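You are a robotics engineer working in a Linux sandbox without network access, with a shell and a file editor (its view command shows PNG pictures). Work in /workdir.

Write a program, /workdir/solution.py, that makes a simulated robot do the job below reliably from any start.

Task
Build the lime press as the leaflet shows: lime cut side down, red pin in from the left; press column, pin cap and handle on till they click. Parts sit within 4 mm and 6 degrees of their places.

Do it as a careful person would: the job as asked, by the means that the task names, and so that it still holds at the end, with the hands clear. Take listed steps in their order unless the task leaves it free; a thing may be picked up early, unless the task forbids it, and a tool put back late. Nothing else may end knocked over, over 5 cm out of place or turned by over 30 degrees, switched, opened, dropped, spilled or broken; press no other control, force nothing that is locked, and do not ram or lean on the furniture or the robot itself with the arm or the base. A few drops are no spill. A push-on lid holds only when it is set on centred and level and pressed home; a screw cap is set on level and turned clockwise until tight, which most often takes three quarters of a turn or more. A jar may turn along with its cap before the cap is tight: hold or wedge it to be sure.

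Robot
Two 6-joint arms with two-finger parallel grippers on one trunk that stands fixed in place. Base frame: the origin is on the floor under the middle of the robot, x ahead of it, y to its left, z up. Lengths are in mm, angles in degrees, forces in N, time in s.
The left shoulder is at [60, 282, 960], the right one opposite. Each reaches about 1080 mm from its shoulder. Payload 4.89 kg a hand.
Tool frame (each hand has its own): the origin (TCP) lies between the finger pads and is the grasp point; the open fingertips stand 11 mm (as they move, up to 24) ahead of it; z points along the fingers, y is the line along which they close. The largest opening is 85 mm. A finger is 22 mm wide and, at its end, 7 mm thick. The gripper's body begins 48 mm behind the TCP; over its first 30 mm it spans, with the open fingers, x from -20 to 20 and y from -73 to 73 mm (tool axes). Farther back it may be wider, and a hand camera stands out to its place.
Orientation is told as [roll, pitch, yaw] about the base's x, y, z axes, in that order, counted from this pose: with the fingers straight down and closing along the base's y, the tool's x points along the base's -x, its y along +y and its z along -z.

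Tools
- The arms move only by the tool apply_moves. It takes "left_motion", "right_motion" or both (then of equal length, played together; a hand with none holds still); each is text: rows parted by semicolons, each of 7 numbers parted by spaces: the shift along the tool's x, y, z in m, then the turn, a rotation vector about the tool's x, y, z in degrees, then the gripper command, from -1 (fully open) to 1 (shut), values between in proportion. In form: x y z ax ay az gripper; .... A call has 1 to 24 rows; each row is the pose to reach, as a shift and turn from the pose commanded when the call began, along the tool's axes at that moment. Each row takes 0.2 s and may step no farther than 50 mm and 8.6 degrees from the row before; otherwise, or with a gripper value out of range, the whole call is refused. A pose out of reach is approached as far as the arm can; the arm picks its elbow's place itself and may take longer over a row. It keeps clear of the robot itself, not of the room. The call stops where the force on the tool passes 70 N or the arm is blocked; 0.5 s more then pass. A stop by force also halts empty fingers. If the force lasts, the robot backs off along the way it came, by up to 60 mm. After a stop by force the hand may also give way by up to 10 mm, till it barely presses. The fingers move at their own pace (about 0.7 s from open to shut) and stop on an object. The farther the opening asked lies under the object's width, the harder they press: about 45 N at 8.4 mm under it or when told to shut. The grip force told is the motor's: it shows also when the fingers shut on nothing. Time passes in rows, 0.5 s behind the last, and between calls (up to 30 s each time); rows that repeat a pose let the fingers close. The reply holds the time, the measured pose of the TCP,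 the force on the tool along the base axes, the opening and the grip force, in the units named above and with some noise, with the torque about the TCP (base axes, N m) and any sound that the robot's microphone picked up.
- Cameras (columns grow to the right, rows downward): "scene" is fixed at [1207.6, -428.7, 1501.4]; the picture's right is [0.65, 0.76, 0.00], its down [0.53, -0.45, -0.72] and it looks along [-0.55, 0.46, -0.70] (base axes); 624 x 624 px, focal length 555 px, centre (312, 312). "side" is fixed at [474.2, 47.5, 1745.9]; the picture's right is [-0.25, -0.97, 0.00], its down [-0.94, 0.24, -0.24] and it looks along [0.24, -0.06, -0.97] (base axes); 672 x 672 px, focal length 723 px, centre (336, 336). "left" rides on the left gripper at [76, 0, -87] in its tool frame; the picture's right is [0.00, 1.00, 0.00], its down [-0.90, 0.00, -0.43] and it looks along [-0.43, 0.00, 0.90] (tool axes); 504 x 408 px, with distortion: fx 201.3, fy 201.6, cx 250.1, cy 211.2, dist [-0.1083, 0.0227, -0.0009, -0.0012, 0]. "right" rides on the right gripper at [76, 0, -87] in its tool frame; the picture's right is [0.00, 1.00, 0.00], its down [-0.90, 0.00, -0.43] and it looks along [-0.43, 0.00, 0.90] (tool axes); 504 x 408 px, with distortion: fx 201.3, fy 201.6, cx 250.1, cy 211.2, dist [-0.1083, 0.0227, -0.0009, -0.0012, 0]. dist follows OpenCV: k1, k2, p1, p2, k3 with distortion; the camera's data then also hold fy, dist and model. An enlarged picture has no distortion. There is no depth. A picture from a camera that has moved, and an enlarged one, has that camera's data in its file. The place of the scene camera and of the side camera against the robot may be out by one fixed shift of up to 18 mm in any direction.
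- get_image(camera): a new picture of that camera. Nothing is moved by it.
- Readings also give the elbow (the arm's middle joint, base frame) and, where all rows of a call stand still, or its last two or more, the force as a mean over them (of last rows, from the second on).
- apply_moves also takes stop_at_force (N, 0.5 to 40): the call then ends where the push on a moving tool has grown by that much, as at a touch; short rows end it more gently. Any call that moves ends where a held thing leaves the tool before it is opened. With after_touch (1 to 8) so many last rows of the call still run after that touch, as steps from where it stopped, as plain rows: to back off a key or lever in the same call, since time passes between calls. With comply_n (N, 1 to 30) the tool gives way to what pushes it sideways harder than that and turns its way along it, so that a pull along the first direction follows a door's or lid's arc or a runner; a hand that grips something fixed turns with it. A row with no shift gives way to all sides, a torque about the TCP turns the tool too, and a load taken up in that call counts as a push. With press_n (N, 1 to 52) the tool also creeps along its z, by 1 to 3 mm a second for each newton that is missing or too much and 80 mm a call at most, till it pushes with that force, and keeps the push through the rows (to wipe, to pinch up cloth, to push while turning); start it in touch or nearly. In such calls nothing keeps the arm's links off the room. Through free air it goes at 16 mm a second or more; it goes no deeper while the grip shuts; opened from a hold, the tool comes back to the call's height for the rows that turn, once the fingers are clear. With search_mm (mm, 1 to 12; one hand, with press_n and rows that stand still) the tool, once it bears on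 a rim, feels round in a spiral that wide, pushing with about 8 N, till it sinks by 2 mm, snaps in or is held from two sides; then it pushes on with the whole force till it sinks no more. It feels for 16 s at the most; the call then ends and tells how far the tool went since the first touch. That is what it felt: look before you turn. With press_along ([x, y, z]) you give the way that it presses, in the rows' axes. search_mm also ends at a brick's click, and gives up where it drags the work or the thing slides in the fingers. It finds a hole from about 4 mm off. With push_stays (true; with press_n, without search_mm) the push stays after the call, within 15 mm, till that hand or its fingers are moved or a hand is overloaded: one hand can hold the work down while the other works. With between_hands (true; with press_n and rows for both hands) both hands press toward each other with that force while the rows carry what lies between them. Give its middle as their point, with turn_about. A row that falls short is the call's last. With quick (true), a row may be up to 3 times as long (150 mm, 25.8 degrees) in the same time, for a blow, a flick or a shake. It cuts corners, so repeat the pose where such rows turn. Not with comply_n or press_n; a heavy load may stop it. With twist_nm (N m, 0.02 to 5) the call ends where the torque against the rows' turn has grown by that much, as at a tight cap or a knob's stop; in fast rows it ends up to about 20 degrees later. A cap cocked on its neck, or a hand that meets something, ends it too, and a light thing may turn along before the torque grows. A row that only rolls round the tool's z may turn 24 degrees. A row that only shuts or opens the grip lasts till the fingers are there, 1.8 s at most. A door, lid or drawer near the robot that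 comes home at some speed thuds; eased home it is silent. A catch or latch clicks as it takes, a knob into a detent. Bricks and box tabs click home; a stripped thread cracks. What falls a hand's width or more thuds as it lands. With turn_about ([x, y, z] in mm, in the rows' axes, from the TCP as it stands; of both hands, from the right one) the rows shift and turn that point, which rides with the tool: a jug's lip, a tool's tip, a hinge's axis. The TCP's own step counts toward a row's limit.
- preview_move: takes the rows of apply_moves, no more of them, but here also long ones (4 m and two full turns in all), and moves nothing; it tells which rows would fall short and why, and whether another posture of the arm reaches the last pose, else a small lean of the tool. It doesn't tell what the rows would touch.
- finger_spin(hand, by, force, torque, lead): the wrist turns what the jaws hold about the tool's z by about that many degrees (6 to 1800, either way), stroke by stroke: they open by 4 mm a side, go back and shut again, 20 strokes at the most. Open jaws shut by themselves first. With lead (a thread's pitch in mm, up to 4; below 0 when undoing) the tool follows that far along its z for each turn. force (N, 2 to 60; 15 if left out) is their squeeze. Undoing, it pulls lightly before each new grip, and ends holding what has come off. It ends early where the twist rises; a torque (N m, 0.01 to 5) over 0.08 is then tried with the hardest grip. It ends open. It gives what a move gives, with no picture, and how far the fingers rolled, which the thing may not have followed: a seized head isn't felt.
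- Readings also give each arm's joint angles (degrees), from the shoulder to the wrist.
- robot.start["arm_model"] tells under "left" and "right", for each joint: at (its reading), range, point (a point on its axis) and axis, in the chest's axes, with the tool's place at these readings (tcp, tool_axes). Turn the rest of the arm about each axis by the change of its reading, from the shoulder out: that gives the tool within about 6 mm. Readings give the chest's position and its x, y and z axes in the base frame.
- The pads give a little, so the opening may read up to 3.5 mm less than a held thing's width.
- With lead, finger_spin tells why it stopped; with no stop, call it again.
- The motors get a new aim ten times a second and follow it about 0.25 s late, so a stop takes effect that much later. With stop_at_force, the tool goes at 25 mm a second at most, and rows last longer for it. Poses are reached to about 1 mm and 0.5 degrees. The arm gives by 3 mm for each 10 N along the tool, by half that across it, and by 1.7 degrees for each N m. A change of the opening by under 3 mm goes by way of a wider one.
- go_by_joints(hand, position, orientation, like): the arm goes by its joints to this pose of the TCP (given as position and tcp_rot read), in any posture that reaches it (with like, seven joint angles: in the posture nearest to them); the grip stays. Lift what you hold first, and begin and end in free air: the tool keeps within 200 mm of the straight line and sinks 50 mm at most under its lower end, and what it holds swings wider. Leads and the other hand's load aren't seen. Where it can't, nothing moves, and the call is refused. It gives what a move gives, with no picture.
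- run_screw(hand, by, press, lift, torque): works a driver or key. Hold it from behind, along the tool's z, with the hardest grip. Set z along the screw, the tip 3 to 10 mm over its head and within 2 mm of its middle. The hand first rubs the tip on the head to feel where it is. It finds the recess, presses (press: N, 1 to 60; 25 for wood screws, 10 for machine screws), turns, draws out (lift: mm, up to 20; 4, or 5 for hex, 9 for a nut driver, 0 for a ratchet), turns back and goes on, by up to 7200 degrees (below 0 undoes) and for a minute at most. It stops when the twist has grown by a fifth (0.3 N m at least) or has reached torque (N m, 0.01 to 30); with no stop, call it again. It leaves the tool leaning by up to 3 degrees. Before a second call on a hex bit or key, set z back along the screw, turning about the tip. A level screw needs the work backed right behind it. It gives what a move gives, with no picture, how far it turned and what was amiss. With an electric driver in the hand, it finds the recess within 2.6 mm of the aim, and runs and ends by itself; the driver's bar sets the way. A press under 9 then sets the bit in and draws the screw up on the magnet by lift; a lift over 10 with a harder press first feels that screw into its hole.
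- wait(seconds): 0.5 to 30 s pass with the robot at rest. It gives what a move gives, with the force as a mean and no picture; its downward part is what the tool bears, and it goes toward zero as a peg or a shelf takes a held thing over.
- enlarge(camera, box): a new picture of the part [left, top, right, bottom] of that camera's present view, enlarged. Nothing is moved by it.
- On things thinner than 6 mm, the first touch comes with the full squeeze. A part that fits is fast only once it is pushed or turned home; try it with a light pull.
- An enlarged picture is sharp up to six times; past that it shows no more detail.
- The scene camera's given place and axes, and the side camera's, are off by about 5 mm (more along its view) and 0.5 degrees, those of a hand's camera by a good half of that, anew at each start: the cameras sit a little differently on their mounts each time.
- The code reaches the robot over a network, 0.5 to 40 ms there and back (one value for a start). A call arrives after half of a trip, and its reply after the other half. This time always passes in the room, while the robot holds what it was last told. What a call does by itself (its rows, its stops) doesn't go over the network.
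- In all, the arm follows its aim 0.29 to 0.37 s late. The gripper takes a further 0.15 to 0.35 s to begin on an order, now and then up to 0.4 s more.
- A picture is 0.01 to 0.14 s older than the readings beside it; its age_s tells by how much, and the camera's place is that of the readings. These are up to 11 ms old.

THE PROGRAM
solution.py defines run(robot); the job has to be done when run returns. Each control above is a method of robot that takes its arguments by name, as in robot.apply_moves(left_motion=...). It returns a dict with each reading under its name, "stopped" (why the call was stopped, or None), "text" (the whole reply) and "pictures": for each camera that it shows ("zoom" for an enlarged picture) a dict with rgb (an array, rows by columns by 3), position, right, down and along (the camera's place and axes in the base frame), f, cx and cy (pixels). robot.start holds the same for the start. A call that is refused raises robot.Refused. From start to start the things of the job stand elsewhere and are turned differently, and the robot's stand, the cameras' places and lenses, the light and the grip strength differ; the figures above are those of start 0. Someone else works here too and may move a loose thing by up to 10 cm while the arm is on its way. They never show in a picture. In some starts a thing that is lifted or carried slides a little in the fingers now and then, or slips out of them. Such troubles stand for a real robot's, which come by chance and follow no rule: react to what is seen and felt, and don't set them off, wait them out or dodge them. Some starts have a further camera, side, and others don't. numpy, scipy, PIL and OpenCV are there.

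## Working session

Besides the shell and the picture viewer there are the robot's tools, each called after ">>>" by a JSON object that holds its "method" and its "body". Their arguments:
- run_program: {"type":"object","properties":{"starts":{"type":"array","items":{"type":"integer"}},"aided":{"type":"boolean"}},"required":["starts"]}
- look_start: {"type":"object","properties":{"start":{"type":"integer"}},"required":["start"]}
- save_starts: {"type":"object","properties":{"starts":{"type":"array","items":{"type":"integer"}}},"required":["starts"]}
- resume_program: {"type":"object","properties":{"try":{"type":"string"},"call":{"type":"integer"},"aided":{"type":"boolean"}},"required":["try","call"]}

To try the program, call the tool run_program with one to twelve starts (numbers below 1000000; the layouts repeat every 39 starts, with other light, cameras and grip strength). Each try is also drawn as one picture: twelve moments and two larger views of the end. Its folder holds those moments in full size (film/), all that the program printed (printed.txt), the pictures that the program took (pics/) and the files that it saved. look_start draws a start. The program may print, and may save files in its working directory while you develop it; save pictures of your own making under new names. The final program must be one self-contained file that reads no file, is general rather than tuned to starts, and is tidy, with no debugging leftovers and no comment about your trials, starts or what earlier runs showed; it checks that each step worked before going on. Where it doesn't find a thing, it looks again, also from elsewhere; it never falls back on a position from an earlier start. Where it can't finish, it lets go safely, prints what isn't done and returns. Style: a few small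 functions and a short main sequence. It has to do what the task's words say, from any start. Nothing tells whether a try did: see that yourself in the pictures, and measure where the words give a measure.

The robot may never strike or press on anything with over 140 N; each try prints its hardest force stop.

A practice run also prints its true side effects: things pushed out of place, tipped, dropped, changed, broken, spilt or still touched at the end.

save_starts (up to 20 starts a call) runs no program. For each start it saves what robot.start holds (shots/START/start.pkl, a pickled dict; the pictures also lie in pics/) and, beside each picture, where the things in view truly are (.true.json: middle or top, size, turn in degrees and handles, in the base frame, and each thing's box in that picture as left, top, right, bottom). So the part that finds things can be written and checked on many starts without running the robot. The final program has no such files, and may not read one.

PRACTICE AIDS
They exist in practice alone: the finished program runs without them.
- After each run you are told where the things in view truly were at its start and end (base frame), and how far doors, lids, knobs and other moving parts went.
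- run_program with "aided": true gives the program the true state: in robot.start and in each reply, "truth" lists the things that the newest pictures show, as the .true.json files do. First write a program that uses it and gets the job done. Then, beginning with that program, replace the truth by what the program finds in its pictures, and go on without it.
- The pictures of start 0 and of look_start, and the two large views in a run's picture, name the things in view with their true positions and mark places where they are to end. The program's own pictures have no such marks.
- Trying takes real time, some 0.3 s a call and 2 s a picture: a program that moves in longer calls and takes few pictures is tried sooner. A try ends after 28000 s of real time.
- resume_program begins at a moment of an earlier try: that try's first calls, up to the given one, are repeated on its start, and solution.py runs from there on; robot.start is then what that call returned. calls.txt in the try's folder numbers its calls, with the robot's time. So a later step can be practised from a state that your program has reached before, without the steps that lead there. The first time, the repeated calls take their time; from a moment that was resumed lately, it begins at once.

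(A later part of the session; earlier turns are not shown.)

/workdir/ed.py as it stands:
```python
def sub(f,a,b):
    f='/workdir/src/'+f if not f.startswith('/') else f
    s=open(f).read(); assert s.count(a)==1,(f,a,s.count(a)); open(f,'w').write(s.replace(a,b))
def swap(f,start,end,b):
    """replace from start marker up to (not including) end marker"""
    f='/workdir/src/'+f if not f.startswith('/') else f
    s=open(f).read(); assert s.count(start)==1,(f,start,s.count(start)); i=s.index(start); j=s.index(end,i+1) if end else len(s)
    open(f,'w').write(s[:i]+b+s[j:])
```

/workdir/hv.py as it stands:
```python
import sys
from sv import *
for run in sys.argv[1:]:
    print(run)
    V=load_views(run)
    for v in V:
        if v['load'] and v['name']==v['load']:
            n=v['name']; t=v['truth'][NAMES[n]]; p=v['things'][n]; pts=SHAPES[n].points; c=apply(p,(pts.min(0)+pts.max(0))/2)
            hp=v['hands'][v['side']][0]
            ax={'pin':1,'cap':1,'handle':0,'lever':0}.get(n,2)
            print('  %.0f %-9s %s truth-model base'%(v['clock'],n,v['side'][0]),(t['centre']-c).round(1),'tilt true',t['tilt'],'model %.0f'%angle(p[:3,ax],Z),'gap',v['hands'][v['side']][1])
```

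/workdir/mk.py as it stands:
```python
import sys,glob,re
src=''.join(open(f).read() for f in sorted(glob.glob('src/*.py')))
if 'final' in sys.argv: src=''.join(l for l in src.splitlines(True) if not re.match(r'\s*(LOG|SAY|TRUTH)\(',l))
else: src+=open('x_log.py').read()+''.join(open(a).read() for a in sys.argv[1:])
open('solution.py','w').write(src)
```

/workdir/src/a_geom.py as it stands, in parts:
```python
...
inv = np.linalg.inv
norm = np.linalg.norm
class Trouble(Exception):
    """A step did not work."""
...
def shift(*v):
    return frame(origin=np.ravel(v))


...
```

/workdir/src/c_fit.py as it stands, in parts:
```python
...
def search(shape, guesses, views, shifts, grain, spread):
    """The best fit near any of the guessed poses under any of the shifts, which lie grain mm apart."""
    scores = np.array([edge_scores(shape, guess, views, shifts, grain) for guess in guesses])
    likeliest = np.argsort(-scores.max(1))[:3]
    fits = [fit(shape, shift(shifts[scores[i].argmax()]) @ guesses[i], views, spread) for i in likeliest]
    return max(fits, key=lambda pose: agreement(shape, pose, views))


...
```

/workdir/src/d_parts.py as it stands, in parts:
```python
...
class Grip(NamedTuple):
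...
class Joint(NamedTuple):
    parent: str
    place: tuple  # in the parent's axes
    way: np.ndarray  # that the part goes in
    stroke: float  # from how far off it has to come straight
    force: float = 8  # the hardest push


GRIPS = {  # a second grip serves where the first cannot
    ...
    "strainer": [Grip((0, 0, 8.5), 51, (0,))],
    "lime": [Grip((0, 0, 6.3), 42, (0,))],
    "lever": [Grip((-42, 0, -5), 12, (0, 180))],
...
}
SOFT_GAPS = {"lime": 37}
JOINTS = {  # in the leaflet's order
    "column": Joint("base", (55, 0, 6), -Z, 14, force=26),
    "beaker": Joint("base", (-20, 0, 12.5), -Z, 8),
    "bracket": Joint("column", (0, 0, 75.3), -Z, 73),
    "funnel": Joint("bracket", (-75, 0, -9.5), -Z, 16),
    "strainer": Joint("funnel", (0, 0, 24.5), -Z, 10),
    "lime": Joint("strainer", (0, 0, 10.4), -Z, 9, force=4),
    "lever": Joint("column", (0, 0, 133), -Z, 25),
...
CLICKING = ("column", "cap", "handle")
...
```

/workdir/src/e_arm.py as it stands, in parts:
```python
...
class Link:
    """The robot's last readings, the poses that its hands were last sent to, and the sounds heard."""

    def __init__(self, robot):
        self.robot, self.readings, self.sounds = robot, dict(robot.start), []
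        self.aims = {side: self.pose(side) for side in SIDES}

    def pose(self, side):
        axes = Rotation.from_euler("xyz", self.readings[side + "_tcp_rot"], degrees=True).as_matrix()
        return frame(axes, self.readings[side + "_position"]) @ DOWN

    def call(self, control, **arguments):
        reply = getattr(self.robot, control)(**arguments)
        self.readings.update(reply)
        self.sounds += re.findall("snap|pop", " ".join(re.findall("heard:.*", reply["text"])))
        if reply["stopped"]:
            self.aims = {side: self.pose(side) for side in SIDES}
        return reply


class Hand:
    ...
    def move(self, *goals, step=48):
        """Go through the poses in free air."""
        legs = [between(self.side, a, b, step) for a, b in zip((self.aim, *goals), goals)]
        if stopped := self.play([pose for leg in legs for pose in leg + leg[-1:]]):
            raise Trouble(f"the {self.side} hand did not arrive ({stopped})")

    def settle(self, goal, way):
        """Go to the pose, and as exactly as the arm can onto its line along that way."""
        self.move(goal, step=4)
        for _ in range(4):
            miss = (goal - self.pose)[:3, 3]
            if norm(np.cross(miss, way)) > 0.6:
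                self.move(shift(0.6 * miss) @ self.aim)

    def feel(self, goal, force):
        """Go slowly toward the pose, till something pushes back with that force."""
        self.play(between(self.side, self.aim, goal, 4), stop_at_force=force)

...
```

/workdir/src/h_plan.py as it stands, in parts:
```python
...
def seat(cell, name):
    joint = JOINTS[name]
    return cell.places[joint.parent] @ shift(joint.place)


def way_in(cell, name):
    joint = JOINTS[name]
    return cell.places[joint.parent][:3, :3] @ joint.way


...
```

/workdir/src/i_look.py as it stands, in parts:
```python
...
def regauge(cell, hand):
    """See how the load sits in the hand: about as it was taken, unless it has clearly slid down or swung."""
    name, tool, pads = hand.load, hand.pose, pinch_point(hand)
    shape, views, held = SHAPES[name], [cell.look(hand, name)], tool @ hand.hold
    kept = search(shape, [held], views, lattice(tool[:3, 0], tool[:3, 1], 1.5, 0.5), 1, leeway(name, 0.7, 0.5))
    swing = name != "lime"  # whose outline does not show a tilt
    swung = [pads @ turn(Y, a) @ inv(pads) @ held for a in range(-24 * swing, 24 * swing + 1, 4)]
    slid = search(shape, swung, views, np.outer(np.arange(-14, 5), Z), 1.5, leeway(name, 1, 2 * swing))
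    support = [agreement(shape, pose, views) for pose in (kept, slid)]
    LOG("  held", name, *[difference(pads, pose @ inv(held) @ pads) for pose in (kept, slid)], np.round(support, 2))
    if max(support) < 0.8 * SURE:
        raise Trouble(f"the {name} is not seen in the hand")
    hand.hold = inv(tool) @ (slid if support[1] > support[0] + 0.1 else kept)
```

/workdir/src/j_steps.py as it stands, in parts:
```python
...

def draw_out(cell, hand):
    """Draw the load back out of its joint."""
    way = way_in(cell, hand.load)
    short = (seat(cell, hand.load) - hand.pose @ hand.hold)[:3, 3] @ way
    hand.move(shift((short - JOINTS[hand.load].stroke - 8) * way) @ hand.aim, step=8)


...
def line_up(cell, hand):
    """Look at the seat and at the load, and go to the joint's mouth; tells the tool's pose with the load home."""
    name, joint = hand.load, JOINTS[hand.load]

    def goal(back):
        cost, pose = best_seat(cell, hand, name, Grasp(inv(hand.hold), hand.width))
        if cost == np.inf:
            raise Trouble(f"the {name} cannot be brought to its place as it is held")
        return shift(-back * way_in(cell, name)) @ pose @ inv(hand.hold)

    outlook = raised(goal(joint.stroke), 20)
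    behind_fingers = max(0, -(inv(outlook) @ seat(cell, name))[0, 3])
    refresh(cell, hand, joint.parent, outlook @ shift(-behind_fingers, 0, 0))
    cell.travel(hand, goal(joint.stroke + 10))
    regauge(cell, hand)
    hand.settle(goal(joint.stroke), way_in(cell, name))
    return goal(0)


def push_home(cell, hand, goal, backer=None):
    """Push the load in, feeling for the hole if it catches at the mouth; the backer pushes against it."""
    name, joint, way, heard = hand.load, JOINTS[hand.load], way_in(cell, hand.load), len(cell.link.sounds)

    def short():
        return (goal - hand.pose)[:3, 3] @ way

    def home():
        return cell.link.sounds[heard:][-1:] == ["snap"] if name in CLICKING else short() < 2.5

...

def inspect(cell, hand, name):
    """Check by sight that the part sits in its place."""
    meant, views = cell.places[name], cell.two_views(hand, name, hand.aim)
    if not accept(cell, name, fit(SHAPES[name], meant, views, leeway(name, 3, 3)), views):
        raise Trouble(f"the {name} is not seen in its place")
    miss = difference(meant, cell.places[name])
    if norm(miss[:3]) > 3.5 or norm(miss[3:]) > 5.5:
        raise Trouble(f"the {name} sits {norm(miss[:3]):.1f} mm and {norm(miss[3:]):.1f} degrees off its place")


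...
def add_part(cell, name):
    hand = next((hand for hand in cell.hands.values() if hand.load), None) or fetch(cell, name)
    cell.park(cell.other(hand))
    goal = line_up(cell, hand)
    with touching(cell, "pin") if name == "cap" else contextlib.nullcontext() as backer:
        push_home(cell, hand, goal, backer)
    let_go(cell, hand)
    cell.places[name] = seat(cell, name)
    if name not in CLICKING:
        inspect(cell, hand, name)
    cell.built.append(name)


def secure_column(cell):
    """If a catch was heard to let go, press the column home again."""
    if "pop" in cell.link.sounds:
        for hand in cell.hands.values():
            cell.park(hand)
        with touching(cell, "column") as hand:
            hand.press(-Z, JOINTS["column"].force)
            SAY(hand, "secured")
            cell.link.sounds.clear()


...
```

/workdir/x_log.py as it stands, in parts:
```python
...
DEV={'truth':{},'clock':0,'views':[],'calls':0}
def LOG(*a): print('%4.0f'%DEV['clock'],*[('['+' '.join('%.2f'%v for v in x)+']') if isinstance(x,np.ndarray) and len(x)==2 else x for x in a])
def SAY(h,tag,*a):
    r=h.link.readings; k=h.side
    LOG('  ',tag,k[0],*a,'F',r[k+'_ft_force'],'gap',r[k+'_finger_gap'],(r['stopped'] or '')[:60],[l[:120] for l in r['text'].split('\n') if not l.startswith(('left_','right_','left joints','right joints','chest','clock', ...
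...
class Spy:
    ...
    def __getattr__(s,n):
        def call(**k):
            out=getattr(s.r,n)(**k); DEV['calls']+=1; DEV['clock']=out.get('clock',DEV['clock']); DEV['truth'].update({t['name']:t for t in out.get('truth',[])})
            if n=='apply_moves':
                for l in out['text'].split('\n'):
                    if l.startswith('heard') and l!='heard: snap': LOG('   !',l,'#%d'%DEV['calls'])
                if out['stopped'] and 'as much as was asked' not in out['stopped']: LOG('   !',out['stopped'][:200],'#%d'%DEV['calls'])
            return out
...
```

```bash
cd /workdir && cp -r src old/src4 && cat > /tmp/p.py <<'EOF'
from ed import *
sub('src/d_parts.py','"lime": [Grip((0, 0, 6.3), 42, (0,))],','"lime": [Grip((0, 0, 2), 42, (0,))],')
sub('src/d_parts.py','    force: float = 8  # the hardest push\n','    force: float = 8  # the hardest push\n    fall: float = 0  # how far over its place the fingers have to leave it\n')
sub('src/d_parts.py','-Z, 9, force=4),','-Z, 10, force=4, fall=3.5),')
sub('src/d_parts.py','SOFT_GAPS = {"lime": 37}','SOFT_GAPS = {"lime": 37.5}')
sub('src/e_arm.py','''        self.robot, self.readings, self.sounds = robot, dict(robot.start), []
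''','''        self.robot, self.readings = robot, dict(robot.start)
        self.clicked = self.popped = False
''')
sub('src/e_arm.py','''        self.sounds += re.findall("snap|pop", " ".join(re.findall("heard:.*", reply["text"])))
''','''        for sound in re.findall("snap|pop", " ".join(re.findall("heard:.*", reply["text"]))):
            self.clicked, self.popped = sound == "snap", self.popped or sound == "pop"
''')
sub('src/e_arm.py','''"""The robot's last readings, the poses that its hands were last sent to, and the sounds heard."""''','''"""The robot's last readings, the poses that its hands were last sent to, and whether a catch took or let go."""''')
sub('src/i_look.py','np.outer(np.arange(-14, 5), Z)','np.outer(np.arange(-40, 5), Z)')
sub('src/j_steps.py','''    way = way_in(cell, hand.load)
    short = (seat(cell, hand.load) - hand.pose @ hand.hold)[:3, 3] @ way
    hand.move(shift((short - JOINTS[hand.load].stroke - 8) * way) @ hand.aim, step=8)
''','''    back = JOINTS[hand.load].stroke + 8 - short_of_seat(cell, hand)
    hand.move(shift(-back * way_in(cell, hand.load)) @ hand.aim, step=8)
''')
sub('src/j_steps.py','''def draw_out(cell, hand):''','''def short_of_seat(cell, hand):
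    return (seat(cell, hand.load) - hand.pose @ hand.hold)[:3, 3] @ way_in(cell, hand.load)


def draw_out(cell, hand):''')
sub('src/j_steps.py','''    hand.settle(goal(joint.stroke), way_in(cell, name))
    return goal(0)
''','''    hand.settle(goal(min(joint.stroke, short_of_seat(cell, hand))), way_in(cell, name))
''')
sub('src/j_steps.py','''and go to the joint's mouth; tells the tool's pose with the load home."""''','''and go to the joint's mouth unless the load has slid in by itself."""''')
swap('src/j_steps.py','def push_home(','def inspect(','''def is_home(cell, hand):
    if hand.load in CLICKING:
        return cell.link.clicked
    return short_of_seat(cell, hand) < 2.5 + JOINTS[hand.load].fall


def push_home(cell, hand, backer=None):
    """Push the load in, feeling for the hole if it catches at the mouth; the backer pushes against it."""
    name, joint, way = hand.load, JOINTS[hand.load], way_in(cell, hand.load)
    short = functools.partial(short_of_seat, cell, hand)

    def press(force):
        if backer:
            backer.press(-way, max(2, force - 2), push_stays=True)
        hand.press(way, force, short())
        SAY(hand, f"press {force}", np.round(inv(seat(cell, name)) @ hand.pose @ hand.hold, 1)[:3, 3])

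    hand.feel(shift((short() + 2) * way) @ hand.aim, min(5, joint.force))
    SAY(hand, "feel", np.round(inv(seat(cell, name)) @ hand.pose @ hand.hold, 1)[:3, 3])
    force, searched = min(8, joint.force), False
    while not is_home(cell, hand) and force <= joint.force and short() > -5:
        before = short()
        press(force)
        if before - short() > 1.5 or is_home(cell, hand):
            continue
        if short() > max(3, joint.stroke - 7) and not searched:
            searched = True
            hand.press(way, force, search_mm=3)
            SAY(hand, "search", np.round(inv(seat(cell, name)) @ hand.pose @ hand.hold, 1)[:3, 3])
        else:
            force += 6 if short() < 5 else np.inf
    for force in (10, 2) if backer else (2,):
        press(force)
    if not is_home(cell, hand):
        draw_out(cell, hand)
        raise Trouble(f"the {name} did not go home")


''')
sub('src/j_steps.py','''    goal = line_up(cell, hand)
''','''    cell.link.clicked = False
    line_up(cell, hand)
''')
sub('src/j_steps.py','push_home(cell, hand, goal, backer)','push_home(cell, hand, backer)')
sub('src/j_steps.py','if "pop" in cell.link.sounds:','if cell.link.popped:')
sub('src/j_steps.py','cell.link.sounds.clear()','cell.link.popped = False')
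sub('x_log.py','''                if out['stopped'] and 'as much''','''                if out['stopped'] and 'left the tool' in out['stopped']:
                    side='left' if '(left' in out['stopped'] else 'right'
                    LOG('   ! DROP at',out[side+'_position'],out[side+'_finger_gap'])
                    if DEV['truth']:
                        old=dict(DEV['truth']); s.r.wait(seconds=2); DEV['calls']+=2
                        for t in s.r.get_image(camera='scene').get('truth',[]):
                            DEV['truth'][t['name']]=t; o=old.get(t['name'])
                            if not o or norm(np.subtract(o['centre'],t['centre']))>1.5 or abs(o['tilt']-t['tilt'])>2: LOG('   ! now',t['name'],t['centre'],'yaw',t['yaw'],'tilt',t['tilt'],'was',o and o['centre'])
                if out['stopped'] and 'as much''')
EOF
python3 /tmp/p.py; PYTHONPATH=. python3 /tmp/p.py; python3 mk.py && python3 -c "import solution"
```

```text
Traceback (most recent call last):
  File "/tmp/p.py", line 2, in <module>
    sub('src/d_parts.py','"lime": [Grip((0, 0, 6.3), 42, (0,))],','"lime": [Grip((0, 0, 2), 42, (0,))],')
    ~~~^^^^^^^^^^^^^^^^^^^^^^^^^^^^^^^^^^^^^^^^^^^^^^^^^^^^^^^^^^^^^^^^^^^^^^^^^^^^^^^^^^^^^^^^^^^^^^^^^^
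  File "/workdir/ed.py", line 3, in sub
    s=open(f).read(); assert s.count(a)==1,(f,a,s.count(a)); open(f,'w').write(s.replace(a,b))
      ~~~~^^^
FileNotFoundError: [Errno 2] No such file or directory: '/workdir/src/src/d_parts.py'
Traceback (most recent call last):
  File "/tmp/p.py", line 2, in <module>
    sub('src/d_parts.py','"lime": [Grip((0, 0, 6.3), 42, (0,))],','"lime": [Grip((0, 0, 2), 42, (0,))],')
    ~~~^^^^^^^^^^^^^^^^^^^^^^^^^^^^^^^^^^^^^^^^^^^^^^^^^^^^^^^^^^^^^^^^^^^^^^^^^^^^^^^^^^^^^^^^^^^^^^^^^^
  File "/workdir/ed.py", line 3, in sub
    s=open(f).read(); assert s.count(a)==1,(f,a,s.count(a)); open(f,'w').write(s.replace(a,b))
      ~~~~^^^
FileNotFoundError: [Errno 2] No such file or directory: '/workdir/src/src/d_parts.py'
```

```bash
cd /workdir && sed -i "s#'src/#'#g; s#'x_log.py'#'../x_log.py'#" /tmp/p.py && cat ed.py && python3 /tmp/p.py && python3 mk.py && python3 -c "import solution" && grep -n "sounds" src/*.py
```

```text
def sub(f,a,b):
    f='/workdir/src/'+f if not f.startswith('/') else f
    s=open(f).read(); assert s.count(a)==1,(f,a,s.count(a)); open(f,'w').write(s.replace(a,b))
def swap(f,start,end,b):
    """replace from start marker up to (not including) end marker"""
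    f='/workdir/src/'+f if not f.startswith('/') else f
    s=open(f).read(); assert s.count(start)==1,(f,start,s.count(start)); i=s.index(start); j=s.index(end,i+1) if end else len(s)
    open(f,'w').write(s[:i]+b+s[j:])
```

>>> {"method": "run_program", "body": {"starts": [38,21,2,8,1,3,4,5,7,10,12,27], "aided": true}}

```text
start 38: the program ran to its end; ended at 516 s after 311 calls; force stops 0; side effects: none; picture: runs/033_start38/film.png
truly, at the start (base frame, mm): press base middle [657.0, 21.0, 749.0], turned -95.0 degrees; juice beaker middle [668.0, -355.0, 766.0], turned -107.0 degrees; ring bracket middle [564.0, 250.0, 762.0], turned -90.0 degrees; press funnel middle [507.0, -16.0, 756.0], turned 114.0 degrees; press strainer middle [582.0, -332.0, 748.0], turned -105.0 degrees; key lime half middle [461.0, -136.0, 751.0], turned 76.0 degrees; press lever middle [651.0, -125.0, 759.0], turned -90.0 degrees; pivot pin middle [552.0, 161.0, 756.0], turned 90.0 degrees; press column middle [708.0, 338.0, 812.0], turned -83.0 degrees; pin cap middle [524.0, -135.0, 756.0], turned 92.0 degrees; lever handle middle [552.0, -185.0, 757.0], turned -90.0 degrees; left press parts tray middle [612.0, 210.0, 754.0], turned -90.0 degrees; right press parts tray middle [612.0, -180.0, 748.0], turned -90.0 degrees
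truly, at the end (base frame, mm): press base middle [657.0, 21.0, 749.0], turned -95.0 degrees; juice beaker middle [637.0, 23.0, 778.0], turned -67.0 degrees; ring bracket middle [668.0, 20.0, 838.0], turned -96.0 degrees; press funnel middle [638.0, 23.0, 826.0], turned 122.0 degrees; press strainer middle [637.0, 23.0, 843.0], turned -80.0 degrees; key lime half middle [638.0, 23.0, 857.0], turned 114.0 degrees; press lever middle [655.0, 21.0, 873.0], turned -96.0 degrees; pivot pin middle [712.0, 18.0, 878.0], turned -166.0 degrees; press column middle [712.0, 16.0, 818.0], turned -96.0 degrees; pin cap middle [709.0, -7.0, 878.0], turned -9.0 degrees; lever handle middle [577.0, 29.0, 875.0], turned -96.0 degrees; left press parts tray middle [612.0, 210.0, 754.0], turned -90.0 degrees; right press parts tray middle [612.0, -180.0, 748.0], turned -90.0 degrees
The press is built.
clock 516 cpu 100

start 21: the program ran to its end; ended at 581 s after 339 calls; force stops 0; side effects: none; picture: runs/033_start21/film.png
truly, at the start (base frame, mm): press base middle [753.0, 25.0, 749.0], turned -92.0 degrees; juice beaker middle [877.0, -171.0, 766.0], turned 54.0 degrees; ring bracket middle [664.0, 250.0, 762.0], turned -90.0 degrees; press funnel middle [673.0, 378.0, 756.0], turned 109.0 degrees; press strainer middle [829.0, -307.0, 748.0], turned -89.0 degrees; key lime half middle [607.0, -16.0, 751.0], turned -86.0 degrees; press lever middle [751.0, -125.0, 759.0], turned -90.0 degrees; pivot pin middle [652.0, 161.0, 756.0], turned 90.0 degrees; press column middle [594.0, 81.0, 812.0], turned 41.0 degrees; pin cap middle [624.0, -135.0, 756.0], turned 94.0 degrees; lever handle middle [652.0, -185.0, 757.0], turned -90.0 degrees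; right press parts tray middle [712.0, -180.0, 748.0], turned -90.0 degrees; left press parts tray middle [712.0, 210.0, 754.0], turned -90.0 degrees
truly, at the end (base frame, mm): press base middle [754.0, 25.0, 749.0], turned -92.0 degrees; juice beaker middle [733.0, 26.0, 778.0], turned 68.0 degrees; ring bracket middle [765.0, 24.0, 838.0], turned -92.0 degrees; press funnel middle [734.0, 25.0, 826.0], turned 80.0 degrees; press strainer middle [735.0, 25.0, 843.0], turned -10.0 degrees; key lime half middle [734.0, 24.0, 857.0], turned -54.0 degrees; press lever middle [752.0, 24.0, 873.0], turned -92.0 degrees; pivot pin middle [809.0, 25.0, 878.0], turned -126.0 degrees; press column middle [808.0, 23.0, 818.0], turned 88.0 degrees; pin cap middle [808.0, 0.0, 879.0], turned -83.0 degrees; lever handle middle [674.0, 26.0, 875.0], turned -91.0 degrees
The press is built.
clock 581 cpu 98

start 2: the program ran to its end; ended at 502 s after 313 calls; force stops 0; side effects: none; picture: runs/033_start2/film.png
truly, at the start (base frame, mm): press base middle [764.0, -50.0, 749.0], turned -92.0 degrees; juice beaker middle [769.0, -276.0, 771.0], turned 104.0 degrees; ring bracket middle [664.0, 200.0, 762.0], turned -90.0 degrees; press funnel middle [780.0, 202.0, 762.0], turned -90.0 degrees; press strainer middle [601.0, -396.0, 748.0], turned 99.0 degrees; key lime half middle [725.0, -404.0, 751.0], turned -75.0 degrees; press lever middle [751.0, -175.0, 759.0], turned -90.0 degrees; pivot pin middle [652.0, 111.0, 756.0], turned 90.0 degrees; press column middle [771.0, 302.0, 812.0], turned -7.0 degrees; pin cap middle [624.0, -185.0, 756.0], turned 96.0 degrees; lever handle middle [652.0, -235.0, 757.0], turned -90.0 degrees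; left press parts tray middle [712.0, 160.0, 754.0], turned -90.0 degrees; right press parts tray middle [712.0, -230.0, 748.0], turned -90.0 degrees
truly, at the end (base frame, mm): press base middle [764.0, -50.0, 749.0], turned -92.0 degrees; juice beaker middle [744.0, -49.0, 778.0], turned 117.0 degrees; ring bracket middle [775.0, -51.0, 838.0], turned -92.0 degrees; press funnel middle [745.0, -49.0, 826.0], turned -134.0 degrees; press strainer middle [745.0, -50.0, 843.0], turned 117.0 degrees; key lime half middle [745.0, -49.0, 857.0], turned -48.0 degrees; press lever middle [762.0, -50.0, 873.0], turned -92.0 degrees; pivot pin middle [819.0, -50.0, 878.0], turned -133.0 degrees; press column middle [819.0, -52.0, 818.0], turned -92.0 degrees; pin cap middle [818.0, -75.0, 879.0], turned -36.0 degrees; lever handle middle [684.0, -47.0, 875.0], turned -92.0 degrees
add part: the left hand did not arrive (out of reach)
The press is built.
clock 502 cpu 90

start 8: the program ran to its end; ended at 680 s after 496 calls; force stops 0; side effects: none; picture: runs/033_start8/film.png
truly, at the start (base frame, mm): press base middle [849.0, -37.0, 749.0], turned -98.0 degrees; juice beaker middle [619.0, -380.0, 766.0], turned -52.0 degrees; ring bracket middle [714.0, 200.0, 762.0], turned -90.0 degrees; press funnel middle [918.0, 184.0, 757.0], turned -74.0 degrees; press strainer middle [920.0, -154.0, 748.0], turned 89.0 degrees; key lime half middle [715.0, -289.0, 756.0], turned 40.0 degrees; press lever middle [801.0, -175.0, 759.0], turned -90.0 degrees; pivot pin middle [702.0, 111.0, 756.0], turned 90.0 degrees; press column middle [668.0, -58.0, 812.0], turned 56.0 degrees; pin cap middle [674.0, -185.0, 756.0], turned 90.0 degrees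; lever handle middle [702.0, -235.0, 757.0], turned -90.0 degrees; left press parts tray middle [762.0, 160.0, 754.0], turned -90.0 degrees; right press parts tray middle [762.0, -230.0, 748.0], turned -90.0 degrees
truly, at the end (base frame, mm): press base middle [849.0, -37.0, 749.0], turned -98.0 degrees; juice beaker middle [828.0, -35.0, 778.0], turned -42.0 degrees; ring bracket middle [860.0, -39.0, 838.0], turned -98.0 degrees; press funnel middle [829.0, -35.0, 826.0], turned -78.0 degrees; press strainer middle [828.0, -35.0, 843.0], turned 96.0 degrees; key lime half middle [828.0, -36.0, 857.0], turned 94.0 degrees; press lever middle [830.0, -149.0, 763.0], turned -91.0 degrees; pivot pin middle [702.0, 111.0, 756.0], turned 90.0 degrees; press column middle [903.0, -45.0, 818.0], turned 82.0 degrees; pin cap middle [674.0, -185.0, 756.0], turned 95.0 degrees; lever handle middle [702.0, -235.0, 757.0], turned -90.0 degrees
add part: the lever did not go home
add part: the lever cannot be brought to its place as it is held
add part: the right hand did not arrive (stopped in row 5 (right hand): the held thing left the tool; the commanded pose is now the measured one)
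add part: the lever could not be made out from close by
add part: the lever could not be made out from close by
Stopped: too many attempts. Not done: lever, pin, cap, handle
clock 680 cpu 124

start 1: the program ran to its end; ended at 555 s after 328 calls; force stops 0; side effects: none; picture: runs/033_start1/film.png
truly, at the start (base frame, mm): press base middle [762.0, -88.0, 749.0], turned 76.0 degrees; juice beaker middle [563.0, -418.0, 766.0], turned -17.0 degrees; ring bracket middle [832.0, 270.0, 757.0], turned 81.0 degrees; press funnel middle [780.0, 152.0, 762.0], turned -90.0 degrees; press strainer middle [618.0, -90.0, 748.0], turned -21.0 degrees; key lime half middle [634.0, -338.0, 756.0], turned -90.0 degrees; press lever middle [751.0, -225.0, 759.0], turned -90.0 degrees; pivot pin middle [652.0, 61.0, 756.0], turned 90.0 degrees; press column middle [879.0, 91.0, 812.0], turned -176.0 degrees; pin cap middle [624.0, -235.0, 756.0], turned 90.0 degrees; lever handle middle [652.0, -285.0, 757.0], turned -90.0 degrees; right press parts tray middle [712.0, -280.0, 748.0], turned -90.0 degrees; left press parts tray middle [712.0, 110.0, 754.0], turned -90.0 degrees
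truly, at the end (base frame, mm): press base middle [763.0, -88.0, 749.0], turned -85.0 degrees; juice beaker middle [743.0, -90.0, 778.0], turned 18.0 degrees; ring bracket middle [775.0, -86.0, 838.0], turned -87.0 degrees; press funnel middle [744.0, -88.0, 826.0], turned -100.0 degrees; press strainer middle [744.0, -88.0, 843.0], turned -16.0 degrees; key lime half middle [744.0, -88.0, 857.0], turned -10.0 degrees; press lever middle [762.0, -87.0, 873.0], turned -86.0 degrees; pivot pin middle [818.0, -81.0, 879.0], turned -146.0 degrees; press column middle [818.0, -83.0, 818.0], turned -87.0 degrees; pin cap middle [820.0, -106.0, 879.0], turned -46.0 degrees; lever handle middle [684.0, -92.0, 875.0], turned -86.0 degrees
The press is built.
clock 555 cpu 100

start 3: the program ran to its end; ended at 800 s after 601 calls; force stops 0; side effects: lp cup on the floor; picture: runs/033_start3/film.png
truly, at the start (base frame, mm): press base middle [874.0, -32.0, 749.0], turned 75.0 degrees; juice beaker middle [1051.0, -295.0, 766.0], turned 129.0 degrees; ring bracket middle [814.0, 200.0, 762.0], turned -90.0 degrees; press funnel middle [1027.0, 51.0, 756.0], turned 102.0 degrees; press strainer middle [795.0, -399.0, 748.0], turned -95.0 degrees; key lime half middle [1034.0, -190.0, 751.0], turned 46.0 degrees; press lever middle [901.0, -175.0, 759.0], turned -90.0 degrees; pivot pin middle [802.0, 111.0, 756.0], turned 90.0 degrees; press column middle [738.0, 14.0, 812.0], turned -169.0 degrees; pin cap middle [774.0, -185.0, 756.0], turned 92.0 degrees; lever handle middle [802.0, -235.0, 757.0], turned -90.0 degrees; right press parts tray middle [862.0, -230.0, 748.0], turned -90.0 degrees
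truly, at the end (base frame, mm): press base middle [750.0, -113.0, 796.0], turned 91.0 degrees; juice beaker middle [1386.0, 434.0, 25.0], turned 55.0 degrees; ring bracket middle [763.0, -203.0, 786.0], turned 91.0 degrees; press funnel middle [768.0, -232.0, 764.0], turned -167.0 degrees; press strainer middle [766.0, -412.0, 766.0], turned 13.0 degrees; key lime half middle [1034.0, -190.0, 751.0], turned 46.0 degrees; press lever middle [901.0, -189.0, 759.0], turned -86.0 degrees; pivot pin middle [803.0, 118.0, 756.0], turned 87.0 degrees; press column middle [806.0, -182.0, 788.0], turned -78.0 degrees; pin cap middle [776.0, -199.0, 756.0], turned 60.0 degrees; lever handle middle [812.0, -260.0, 757.0], turned -85.0 degrees
face front: the base did not turn all the way
face front: the column was not where it had been
face front: the base did not turn all the way
face front: the base did not turn all the way
add part: the funnel was not where it had been
add part: the right hand did not arrive (out of reach)
add part: the right hand did not arrive (out of reach)
add part: the base is nowhere to be seen
add part: the strainer could not be made out from close by
Stopped: too many attempts. Not done: strainer, lime, lever, pin, cap, handle
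clock 800 cpu 125

start 4: the program ran to its end; ended at 497 s after 307 calls; force stops 0; side effects: none; picture: runs/033_start4/film.png
truly, at the start (base frame, mm): press base middle [893.0, -33.0, 749.0], turned -93.0 degrees; juice beaker middle [944.0, -275.0, 771.0], turned -90.0 degrees; ring bracket middle [814.0, 200.0, 762.0], turned -90.0 degrees; press funnel middle [903.0, 86.0, 762.0], turned 74.0 degrees; press strainer middle [839.0, -294.0, 753.0], turned 0.0 degrees; key lime half middle [718.0, -374.0, 751.0], turned 65.0 degrees; press lever middle [901.0, -175.0, 759.0], turned -90.0 degrees; pivot pin middle [802.0, 111.0, 756.0], turned 90.0 degrees; press column middle [1054.0, 217.0, 812.0], turned 58.0 degrees; pin cap middle [774.0, -185.0, 756.0], turned 95.0 degrees; lever handle middle [802.0, -235.0, 757.0], turned -90.0 degrees; right press parts tray middle [862.0, -230.0, 748.0], turned -90.0 degrees; left press parts tray middle [862.0, 160.0, 754.0], turned -90.0 degrees
truly, at the end (base frame, mm): press base middle [893.0, -33.0, 749.0], turned -93.0 degrees; juice beaker middle [874.0, -32.0, 778.0], turned -78.0 degrees; ring bracket middle [905.0, -34.0, 838.0], turned -92.0 degrees; press funnel middle [873.0, -32.0, 826.0], turned 83.0 degrees; press strainer middle [873.0, -32.0, 843.0], turned 105.0 degrees; key lime half middle [873.0, -32.0, 857.0], turned 109.0 degrees; press lever middle [891.0, -33.0, 873.0], turned -92.0 degrees; pivot pin middle [948.0, -33.0, 878.0], turned -3.0 degrees; press column middle [948.0, -35.0, 818.0], turned 88.0 degrees; pin cap middle [947.0, -58.0, 878.0], turned -3.0 degrees; lever handle middle [813.0, -30.0, 875.0], turned -92.0 degrees
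The press is built.
clock 498 cpu 81

start 5: the program ran to its end; ended at 528 s after 333 calls; force stops 0; side effects: none; picture: runs/033_start5/film.png
truly, at the start (base frame, mm): press base middle [858.0, 15.0, 749.0], turned -75.0 degrees; juice beaker middle [890.0, -204.0, 771.0], turned -16.0 degrees; ring bracket middle [764.0, 250.0, 762.0], turned -90.0 degrees; press funnel middle [876.0, 365.0, 756.0], turned -77.0 degrees; press strainer middle [890.0, -308.0, 748.0], turned 159.0 degrees; key lime half middle [667.0, -309.0, 751.0], turned -14.0 degrees; press lever middle [851.0, -125.0, 759.0], turned -90.0 degrees; pivot pin middle [752.0, 161.0, 756.0], turned 90.0 degrees; press column middle [716.0, -24.0, 812.0], turned 31.0 degrees; pin cap middle [724.0, -135.0, 756.0], turned 96.0 degrees; lever handle middle [752.0, -185.0, 757.0], turned -90.0 degrees; right press parts tray middle [812.0, -180.0, 748.0], turned -90.0 degrees; left press parts tray middle [812.0, 210.0, 754.0], turned -90.0 degrees
truly, at the end (base frame, mm): press base middle [858.0, 15.0, 749.0], turned -75.0 degrees; juice beaker middle [839.0, 10.0, 778.0], turned 1.0 degrees; ring bracket middle [869.0, 18.0, 838.0], turned -75.0 degrees; press funnel middle [839.0, 9.0, 826.0], turned -92.0 degrees; press strainer middle [838.0, 9.0, 843.0], turned -96.0 degrees; key lime half middle [839.0, 9.0, 857.0], turned 15.0 degrees; press lever middle [856.0, 14.0, 873.0], turned -75.0 degrees; pivot pin middle [911.0, 31.0, 878.0], turned -114.0 degrees; press column middle [911.0, 29.0, 818.0], turned 105.0 degrees; pin cap middle [917.0, 7.0, 879.0], turned 12.0 degrees; lever handle middle [781.0, -6.0, 875.0], turned -75.0 degrees
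add part: the lever cannot be brought to its place as it is held
add part: the lever cannot be brought to its place as it is held
The press is built.
clock 528 cpu 84

start 7: the program ran to its end; ended at 424 s after 350 calls; force stops 0; side effects: none; picture: runs/033_start7/film.png
truly, at the start (base frame, mm): press base middle [673.0, -31.0, 749.0], turned -102.0 degrees; juice beaker middle [812.0, -358.0, 766.0], turned -70.0 degrees; ring bracket middle [773.0, 308.0, 757.0], turned 88.0 degrees; press funnel middle [610.0, 332.0, 756.0], turned 24.0 degrees; press strainer middle [593.0, -292.0, 753.0], turned 176.0 degrees; key lime half middle [621.0, -413.0, 751.0], turned -44.0 degrees; press lever middle [701.0, -175.0, 759.0], turned -90.0 degrees; pivot pin middle [602.0, 111.0, 756.0], turned 90.0 degrees; press column middle [807.0, 221.0, 812.0], turned -90.0 degrees; pin cap middle [574.0, -185.0, 756.0], turned 89.0 degrees; lever handle middle [602.0, -235.0, 757.0], turned -90.0 degrees; left press parts tray middle [662.0, 160.0, 754.0], turned -90.0 degrees; right press parts tray middle [662.0, -230.0, 748.0], turned -90.0 degrees; lime press leaflet middle [999.0, 21.0, 873.0], turned -97.0 degrees
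truly, at the end (base frame, mm): press base middle [673.0, -34.0, 749.0], turned -103.0 degrees; juice beaker middle [812.0, -358.0, 766.0], turned -70.0 degrees; ring bracket middle [773.0, 308.0, 757.0], turned 88.0 degrees; press funnel middle [610.0, 332.0, 756.0], turned 24.0 degrees; press strainer middle [593.0, -292.0, 753.0], turned 176.0 degrees; key lime half middle [621.0, -413.0, 751.0], turned -44.0 degrees; press lever middle [701.0, -175.0, 759.0], turned -90.0 degrees; pivot pin middle [602.0, 111.0, 756.0], turned 82.0 degrees; press column middle [723.0, -63.0, 821.0], turned -103.0 degrees; pin cap middle [574.0, -185.0, 756.0], turned 89.0 degrees; lever handle middle [602.0, -235.0, 757.0], turned -90.0 degrees
add part: the left hand did not arrive (out of reach)
add part: the left hand did not arrive (out of reach)
add part: the left hand did not arrive (out of reach)
add part: the column could not be made out from close by
add part: the right hand did not arrive (out of reach)
Stopped: too many attempts. Not done: column, beaker, bracket, funnel, strainer, lime, lever, pin, cap, handle
clock 424 cpu 90

start 10: the program ran to its end; ended at 424 s after 266 calls; force stops 0; side effects: none; picture: runs/033_start10/film.png
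truly, at the start (base frame, mm): press base middle [794.0, 15.0, 749.0], turned -99.0 degrees; juice beaker middle [836.0, -241.0, 771.0], turned -173.0 degrees; ring bracket middle [814.0, 250.0, 762.0], turned -90.0 degrees; press funnel middle [883.0, 343.0, 757.0], turned 166.0 degrees; press strainer middle [1016.0, -298.0, 748.0], turned -82.0 degrees; key lime half middle [822.0, -364.0, 751.0], turned 16.0 degrees; press lever middle [901.0, -125.0, 759.0], turned -90.0 degrees; pivot pin middle [802.0, 161.0, 756.0], turned 90.0 degrees; press column middle [847.0, 166.0, 817.0], turned -178.0 degrees; pin cap middle [774.0, -135.0, 756.0], turned 90.0 degrees; lever handle middle [802.0, -185.0, 757.0], turned -90.0 degrees; right press parts tray middle [862.0, -180.0, 748.0], turned -90.0 degrees; left press parts tray middle [862.0, 210.0, 754.0], turned -90.0 degrees
truly, at the end (base frame, mm): press base middle [794.0, 15.0, 749.0], turned -99.0 degrees; juice beaker middle [774.0, 18.0, 778.0], turned -156.0 degrees; ring bracket middle [805.0, 13.0, 838.0], turned -99.0 degrees; press funnel middle [774.0, 18.0, 826.0], turned 63.0 degrees; press strainer middle [774.0, 18.0, 843.0], turned -46.0 degrees; key lime half middle [774.0, 19.0, 857.0], turned 84.0 degrees; press lever middle [792.0, 16.0, 873.0], turned -99.0 degrees; pivot pin middle [809.0, 195.0, 753.0], turned 79.0 degrees; press column middle [848.0, 6.0, 818.0], turned -99.0 degrees; pin cap middle [774.0, -135.0, 756.0], turned 88.0 degrees; lever handle middle [802.0, -185.0, 757.0], turned -90.0 degrees
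add part: the left hand did not arrive (stopped in row 1 (left hand): the held thing left the tool; the commanded pose is now the measured one)
add part: no hand can take the pin to its place
add part: no hand can take the pin to its place
add part: no hand can take the pin to its place
add part: no hand can take the pin to its place
Stopped: too many attempts. Not done: pin, cap, handle
clock 424 cpu 77

start 12: the program ran to its end; ended at 380 s after 242 calls; force stops 0; side effects: none; picture: runs/033_start12/film.png
truly, at the start (base frame, mm): press base middle [889.0, -24.0, 749.0], turned -86.0 degrees; juice beaker middle [1041.0, -324.0, 766.0], turned 71.0 degrees; ring bracket middle [814.0, 200.0, 762.0], turned -90.0 degrees; press funnel middle [1024.0, 96.0, 757.0], turned -27.0 degrees; press strainer middle [941.0, -277.0, 753.0], turned 52.0 degrees; key lime half middle [845.0, -353.0, 751.0], turned 92.0 degrees; press lever middle [901.0, -175.0, 759.0], turned -90.0 degrees; pivot pin middle [802.0, 111.0, 756.0], turned 90.0 degrees; press column middle [903.0, 330.0, 812.0], turned 42.0 degrees; pin cap middle [774.0, -185.0, 756.0], turned 97.0 degrees; lever handle middle [802.0, -235.0, 757.0], turned -90.0 degrees; left press parts tray middle [862.0, 160.0, 754.0], turned -90.0 degrees; right press parts tray middle [862.0, -230.0, 748.0], turned -90.0 degrees
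truly, at the end (base frame, mm): press base middle [889.0, -24.0, 749.0], turned -86.0 degrees; juice beaker middle [868.0, -26.0, 778.0], turned 90.0 degrees; ring bracket middle [901.0, -24.0, 838.0], turned -86.0 degrees; press funnel middle [869.0, -26.0, 826.0], turned -63.0 degrees; press strainer middle [870.0, -26.0, 843.0], turned 72.0 degrees; key lime half middle [870.0, -26.0, 857.0], turned -159.0 degrees; press lever middle [887.0, -25.0, 873.0], turned -85.0 degrees; pivot pin middle [802.0, 111.0, 756.0], turned 90.0 degrees; press column middle [944.0, -20.0, 818.0], turned 94.0 degrees; pin cap middle [774.0, -185.0, 756.0], turned 88.0 degrees; lever handle middle [802.0, -235.0, 757.0], turned -90.0 degrees
add part: no hand can take the pin to its place
add part: no hand can take the pin to its place
add part: no hand can take the pin to its place
add part: no hand can take the pin to its place
add part: no hand can take the pin to its place
Stopped: too many attempts. Not done: pin, cap, handle
clock 380 cpu 63

start 27: the program ran to its end; ended at 445 s after 369 calls; force stops 0; side effects: none; picture: runs/033_start27/film.png
truly, at the start (base frame, mm): press base middle [963.0, -28.0, 749.0], turned -77.0 degrees; juice beaker middle [896.0, -379.0, 766.0], turned -1.0 degrees; ring bracket middle [814.0, 200.0, 762.0], turned -90.0 degrees; press funnel middle [801.0, 13.0, 756.0], turned 131.0 degrees; press strainer middle [741.0, -94.0, 748.0], turned 163.0 degrees; key lime half middle [932.0, -267.0, 756.0], turned 169.0 degrees; press lever middle [901.0, -175.0, 759.0], turned -90.0 degrees; pivot pin middle [802.0, 111.0, 756.0], turned 90.0 degrees; press column middle [884.0, 92.0, 817.0], turned 121.0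 degrees; pin cap middle [774.0, -185.0, 756.0], turned 95.0 degrees; lever handle middle [802.0, -235.0, 757.0], turned -90.0 degrees; right press parts tray middle [862.0, -230.0, 748.0], turned -90.0 degrees; left press parts tray middle [862.0, 160.0, 754.0], turned -90.0 degrees
truly, at the end (base frame, mm): press base middle [963.0, -28.0, 749.0], turned -77.0 degrees; juice beaker middle [943.0, -33.0, 778.0], turned 29.0 degrees; ring bracket middle [977.0, 11.0, 784.0], turned 100.0 degrees; press funnel middle [801.0, 13.0, 756.0], turned 131.0 degrees; press strainer middle [741.0, -94.0, 748.0], turned 163.0 degrees; key lime half middle [932.0, -267.0, 756.0], turned 169.0 degrees; press lever middle [901.0, -175.0, 759.0], turned -90.0 degrees; pivot pin middle [802.0, 111.0, 756.0], turned 90.0 degrees; press column middle [1017.0, -15.0, 818.0], turned 103.0 degrees; pin cap middle [774.0, -185.0, 756.0], turned 95.0 degrees; lever handle middle [802.0, -235.0, 757.0], turned -90.0 degrees
add part: the bracket is not seen in its place
add part: the bracket is nowhere to be seen
add part: the bracket is nowhere to be seen
add part: the bracket is nowhere to be seen
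add part: the left hand did not arrive (out of reach)
Stopped: too many attempts. Not done: bracket, funnel, strainer, lime, lever, pin, cap, handle
clock 445 cpu 85
```

```bash
cd /workdir && f(){ awk "/$2/{p=1} p" runs/033_start$1/log.txt | grep -v "vs truth" | cut -c1-170 | head -$3; }; echo == 8; f 8 "plan lever" 26; echo == 5; f 5 "plan lever" 20; echo == 7; f 7 "plan column" 18; echo == 27; f 27 "plan bracket" 16; echo == 10; f 10 "plan pin" 14; echo == 2; grep -B6 -A4 "out of reach" runs/033_start2/log.txt | cut -c1-170; python3 hv.py 033_start{38,21,2,8,1,3,4,5,7,10,12,27} | python3 -c "
import sys,re
for l in sys.stdin:
    m=re.search(r'\[(.*)\] tilt true (\d+) model (\d+)',l)
    if not m: print(l.strip()); continue
    v=[abs(float(x)) for x in m[1].split()]
    if max(v)>2.6 or abs(int(m[2])-int(m[3]))>3: print(l.rstrip())
"
```

```text
== 8
 329 plan lever right 1.0 tilt 10
 332   seen lever [ 9.1  0.5  1.9 -0.7  0.2  0.1] [0.40 0.51]
 332 plan lever right 1.0 tilt 10
 340    at r [ 0.1  0.7  0.5 -0.   0.1 -0.1] F [0.4, -0.8, 0.0] gap 25.3   #204
 341    shut r F [-0.3, -0.2, 0.2] gap 12.1   #205
 346   seen column [ 1.   1.1 -0.9 -0.   0.1 -0.1] [0.53 0.48]
 349   held lever [ 0.2  0.1  0.  -0.  -0.  -0.2] [ 0.9  0.2  3.7 -0.3  4.  -0.3] [0.46 0.52]
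 352    feel r [ 1.   0.4 20.3] F [-0.4, -0.1, -0.1] gap 12.1 stopped in row 4 (right hand): the force on the tool changed  #214
 355    press 8 r [ 1.6  0.8 14.2] F [-2.3, 0.7, 4.1] gap 12.1   #215
 358    press 8 r [ 1.6  0.9 12.9] F [-1.9, -0.9, 7.3] gap 12.1   #216
 360    press 2 r [ 1.4  0.5 12.9] F [0.5, 0.2, 0.9] gap 12.1   #217
add part: the lever did not go home
 366   seen column [ 0.3  0.1 -0.1 -0.   0.  -0.1] [0.52 0.50]
 368   held lever [-1.   0.3  0.1  0.  -0.1  0.1] [ 0.3  0.3  0.7 -0.1 -8.8 -0.1] [0.34 0.58]
add part: the lever cannot be brought to its place as it is held
 380 plan lever right 1.0 tilt 10
 385   seen lever [1.5 0.3 0.5 0.3 0.2 0.2] [0.41 0.48]
 385 plan lever right 1.0 tilt 10
 392    at r [-0.2 -1.1 -0.3  0.2 -0.1  0.2] F [-0.6, -0.1, 0.7] gap 25.3   #239
 393    shut r F [0.4, 1.3, 0.0] gap 12.1   #240
 397    ! DROP at [882.1, -93.4, 950.1] 0.0
 397    ! stopped in row 5 (right hand): the held thing left the tool; the commanded pose is now the measured one #244
add part: the right hand did not arrive (stopped in row 5 (right hand): the held thing left the tool; the commanded pose is now the measured one)
 423 find lever [(0.24, 0.71)]
 423 plan lever right 3.5 tilt 10
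 430   seen lever [ 0.1 -0.2  1.1  2.9 -0.2 -0.1] [0.27 0.18]
== 5
 328 plan lever right 1.7 tilt 10
 332   seen lever [ 0.3 -0.9  2.2 -0.8 -0.  -0.9] [0.38 0.51]
 332 plan lever right 1.7 tilt 10
 339    at r [-0.8 -0.1  1.   0.   0.1 -0.3] F [-0.8, 0.1, -0.1] gap 25.1   #207
 340    shut r F [0.3, -1.7, 0.2] gap 12.1   #208
add part: the lever cannot be brought to its place as it is held
add part: the lever cannot be brought to its place as it is held
 352 plan lever right 1.7 tilt 10
 356   seen lever [-0.3  0.5  0.4 -0.6 -0.   0.2] [0.51 0.36]
 356 plan lever right 1.7 tilt 10
 362    at r [ 0.3  0.6  0.2 -0.1  0.3 -0.2] F [0.8, 1.0, -0.1] gap 25.2   #224
 364    shut r F [0.4, -0.2, -0.3] gap 11.5   #225
 368   seen column [-1.   0.7  0.7 -0.  -0.   0.1] [0.52 0.27]
 370   held lever [ 0.3  0.3 -0.1 -0.   0.   0.1] [ 0.9  0.   2.9 -0.4  3.9  0.3] [0.45 0.50]
 377    feel r [ 0.9  0.8 21.6] F [0.3, -0.6, 0.7] gap 11.5 stopped in row 4 (right hand): the force on the tool changed  #237
 380    press 8 r [ 0.9  0.7 21.6] F [0.0, 1.2, 7.7] gap 11.5   #238
 384    ! stopped in row 5 (right hand): it sank and bears again, or is held from two sides; the commanded pose is now the measured one #239
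 384    search r [-1.  -0.1  0.1] F [-0.7, -0.1, 0.0] gap 11.5 stopped in row 5 (right hand): it sank and bears again, or i ['the right tool went since the first touch: [
 385    press 2 r [-0.8  0.   0.1] F [-1.4, -1.0, 2.2] gap 11.5   #240
 391   seen lever [-0.7 -0.7 -0.2 -0.4 -0.9  0.1] [0.46 0.39]
== 7
  58 plan column left 1.3 tilt 0
  85   seen column [ 0.7  0.2  0.3  0.1  0.  -0.7] [0.48 0.39]
  85 plan column left 1.3 tilt 0
  92    at l [ 0.3  0.7  0.4  0.1 -0.2 -0.2] F [0.9, 0.1, -0.1] gap 43.4   #49
  93    shut l F [0.5, -0.5, 1.4] gap 30.8   #50
  98   seen base [ 0.4 -1.  -0.4 -0.   0.   0.2] [0.66 0.49]
add part: the left hand did not arrive (out of reach)
add part: the left hand did not arrive (out of reach)
 106    ! heard: pop #61
add part: the left hand did not arrive (out of reach)
 128 find column [(0.17, 0.68), (0.1, 0.24), (0.08, 0.21)]
 128 plan column left 1.3 tilt 0
 137   seen column [  4.1   6.1   0.1  -0.3   1.3 -88.7] [0.09 0.16]
 155 find column [(0.17, 0.59), (0.07, 0.18)]
 155 plan column right 1.6 tilt 0
 163   seen column [-10.1  -2.1   0.4  -0.1  -0.  -10.3] [0.11 0.08]
 182 find column [(0.15, 0.56), (0.08, 0.22)]
 182 plan column left 1.4 tilt 0
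== 27
 148 plan bracket left 5.7 tilt 30
 158   seen bracket [-1.3 -0.3  2.9 -0.1 -0.2 -0.7] [0.62 0.66]
 158 plan bracket left 5.4 tilt 30
 165    at l [-0.7  0.6  0.1  0.   0.   0.1] F [0.2, 0.0, 1.2] gap 77.0   #99
 167    shut l F [-0.5, -0.3, 0.0] gap 63.7   #100
 174   seen column [ 0.1 -1.4 -0.4  0.  -0.   0.3] [0.35 0.50]
 176   held bracket [-0.1  1.4 -0.  -0.   0.  -0.1] [-0.4 -0.6  0.   0.9 10.6 -1.6] [0.13 0.46]
 183    feel l [-0.  -0.3  0.4] F [0.4, 0.7, 0.4] gap 62.6 stopped in row 19 (left hand): the force on the tool changed  #109
 184    press 2 l [ 0.1 -0.9  0.3] F [-0.4, 0.9, 0.7] gap 62.6   #110
 190   seen bracket [ 0.2 -0.5 -0.2 -0.1  0.2  0.1] [0.15 0.10]
add part: the bracket is not seen in its place
 211 find bracket [(0.11, 0.32), (0.1, 0.27)]
 231 find bracket [(0.12, 0.3), (0.12, 0.26)]
 252 find bracket [(0.1, 0.29), (0.1, 0.27)]
add part: the bracket is nowhere to be seen
 274 find bracket [(0.11, 0.32), (0.1, 0.28)]
== 10
 357 plan pin left 5.7 tilt 28
 366   seen pin [ 5.4 -2.2  2.4  0.7 -0.   0.4] [0.70 0.74]
 366 plan pin left 5.5 tilt 27
 372    at l [-1.   0.4  0.3  0.1  0.1  0.1] F [-0.3, 0.3, -0.1] gap 35.2   #223
 374    shut l F [-0.1, -0.3, 0.4] gap 21.9   #224
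 376    ! DROP at [801.4, 196.2, 813.5] 0.0
 376    ! stopped in row 1 (left hand): the held thing left the tool; the commanded pose is now the measured one #228
add part: the left hand did not arrive (stopped in row 1 (left hand): the held thing left the tool; the commanded pose is now the measured one)
 403 find pin [(0.42, 0.63)]
add part: no hand can take the pin to its place
add part: no hand can take the pin to its place
add part: no hand can take the pin to its place
add part: no hand can take the pin to its place
Stopped: too many attempts. Not done: pin, cap, handle
== 2
 239   held funnel [-0.6  0.  -0.1  0.   0.  -0. ] [-0.3  0.  -0.5  0.1  0.4 -0. ] [0.67 0.66]
 244    feel l [ 0.2 -1.1 -0.2] F [0.8, 1.1, 2.8] gap 58.2   #138
 246    press 2 l [ 0.1 -1.  -0.1] F [0.7, -0.3, 2.2] gap 58.2   #139
 252   seen funnel [ 0.7 -0.6 -0.7 -0.2 -1.1  0. ] [0.77 0.74]
 252      vs truth funnel [ 0.9 -0.7 -0.7]  tilt 1
 252 plan strainer right 0.0 tilt 0
add part: the left hand did not arrive (out of reach)
 259 plan strainer right 0.0 tilt 0
 266   seen strainer [ 1.6 -1.1 -1.5  0.3 -0.3  0. ] [0.50 0.71]
 266      vs truth strainer [-0.3  0.2 -0.1]  tilt 0
 266 plan strainer right 0.0 tilt 0
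033_start38
  317 lime      r truth-model base [-0.3  0.1 -3.5] tilt true 2 model 2 gap 40.2
033_start21
  437 pin       l truth-model base [-0.1  0.1 -1.8] tilt true 95 model 90 gap 21.4
  499 cap       r truth-model base [ 0.1 -1.8 -0.9] tilt true 94 model 90 gap 21.8
033_start2
033_start8
  187 bracket   l truth-model base [ 2.4 -0.5 -3.2] tilt true 4 model 0 gap 38.9
  368 lever     r truth-model base [ 0.5  0.3 -1.3] tilt true 101 model 90 gap 12.1
033_start1
  534 handle    r truth-model base [-1.   0.2 -1. ] tilt true 92 model 88 gap 23.6
033_start3
033_start4
  307 lime      r truth-model base [ 0.5  0.6 -3.6] tilt true 2 model 2 gap 39.6
  476 handle    r truth-model base [-2.1  0.7  1.1] tilt true 92 model 88 gap 23.4
033_start5
033_start7
033_start10
033_start12
033_start27
  176 bracket   l truth-model base [ 1.3  1.1 -5. ] tilt true 10 model 0 gap 63.2
```

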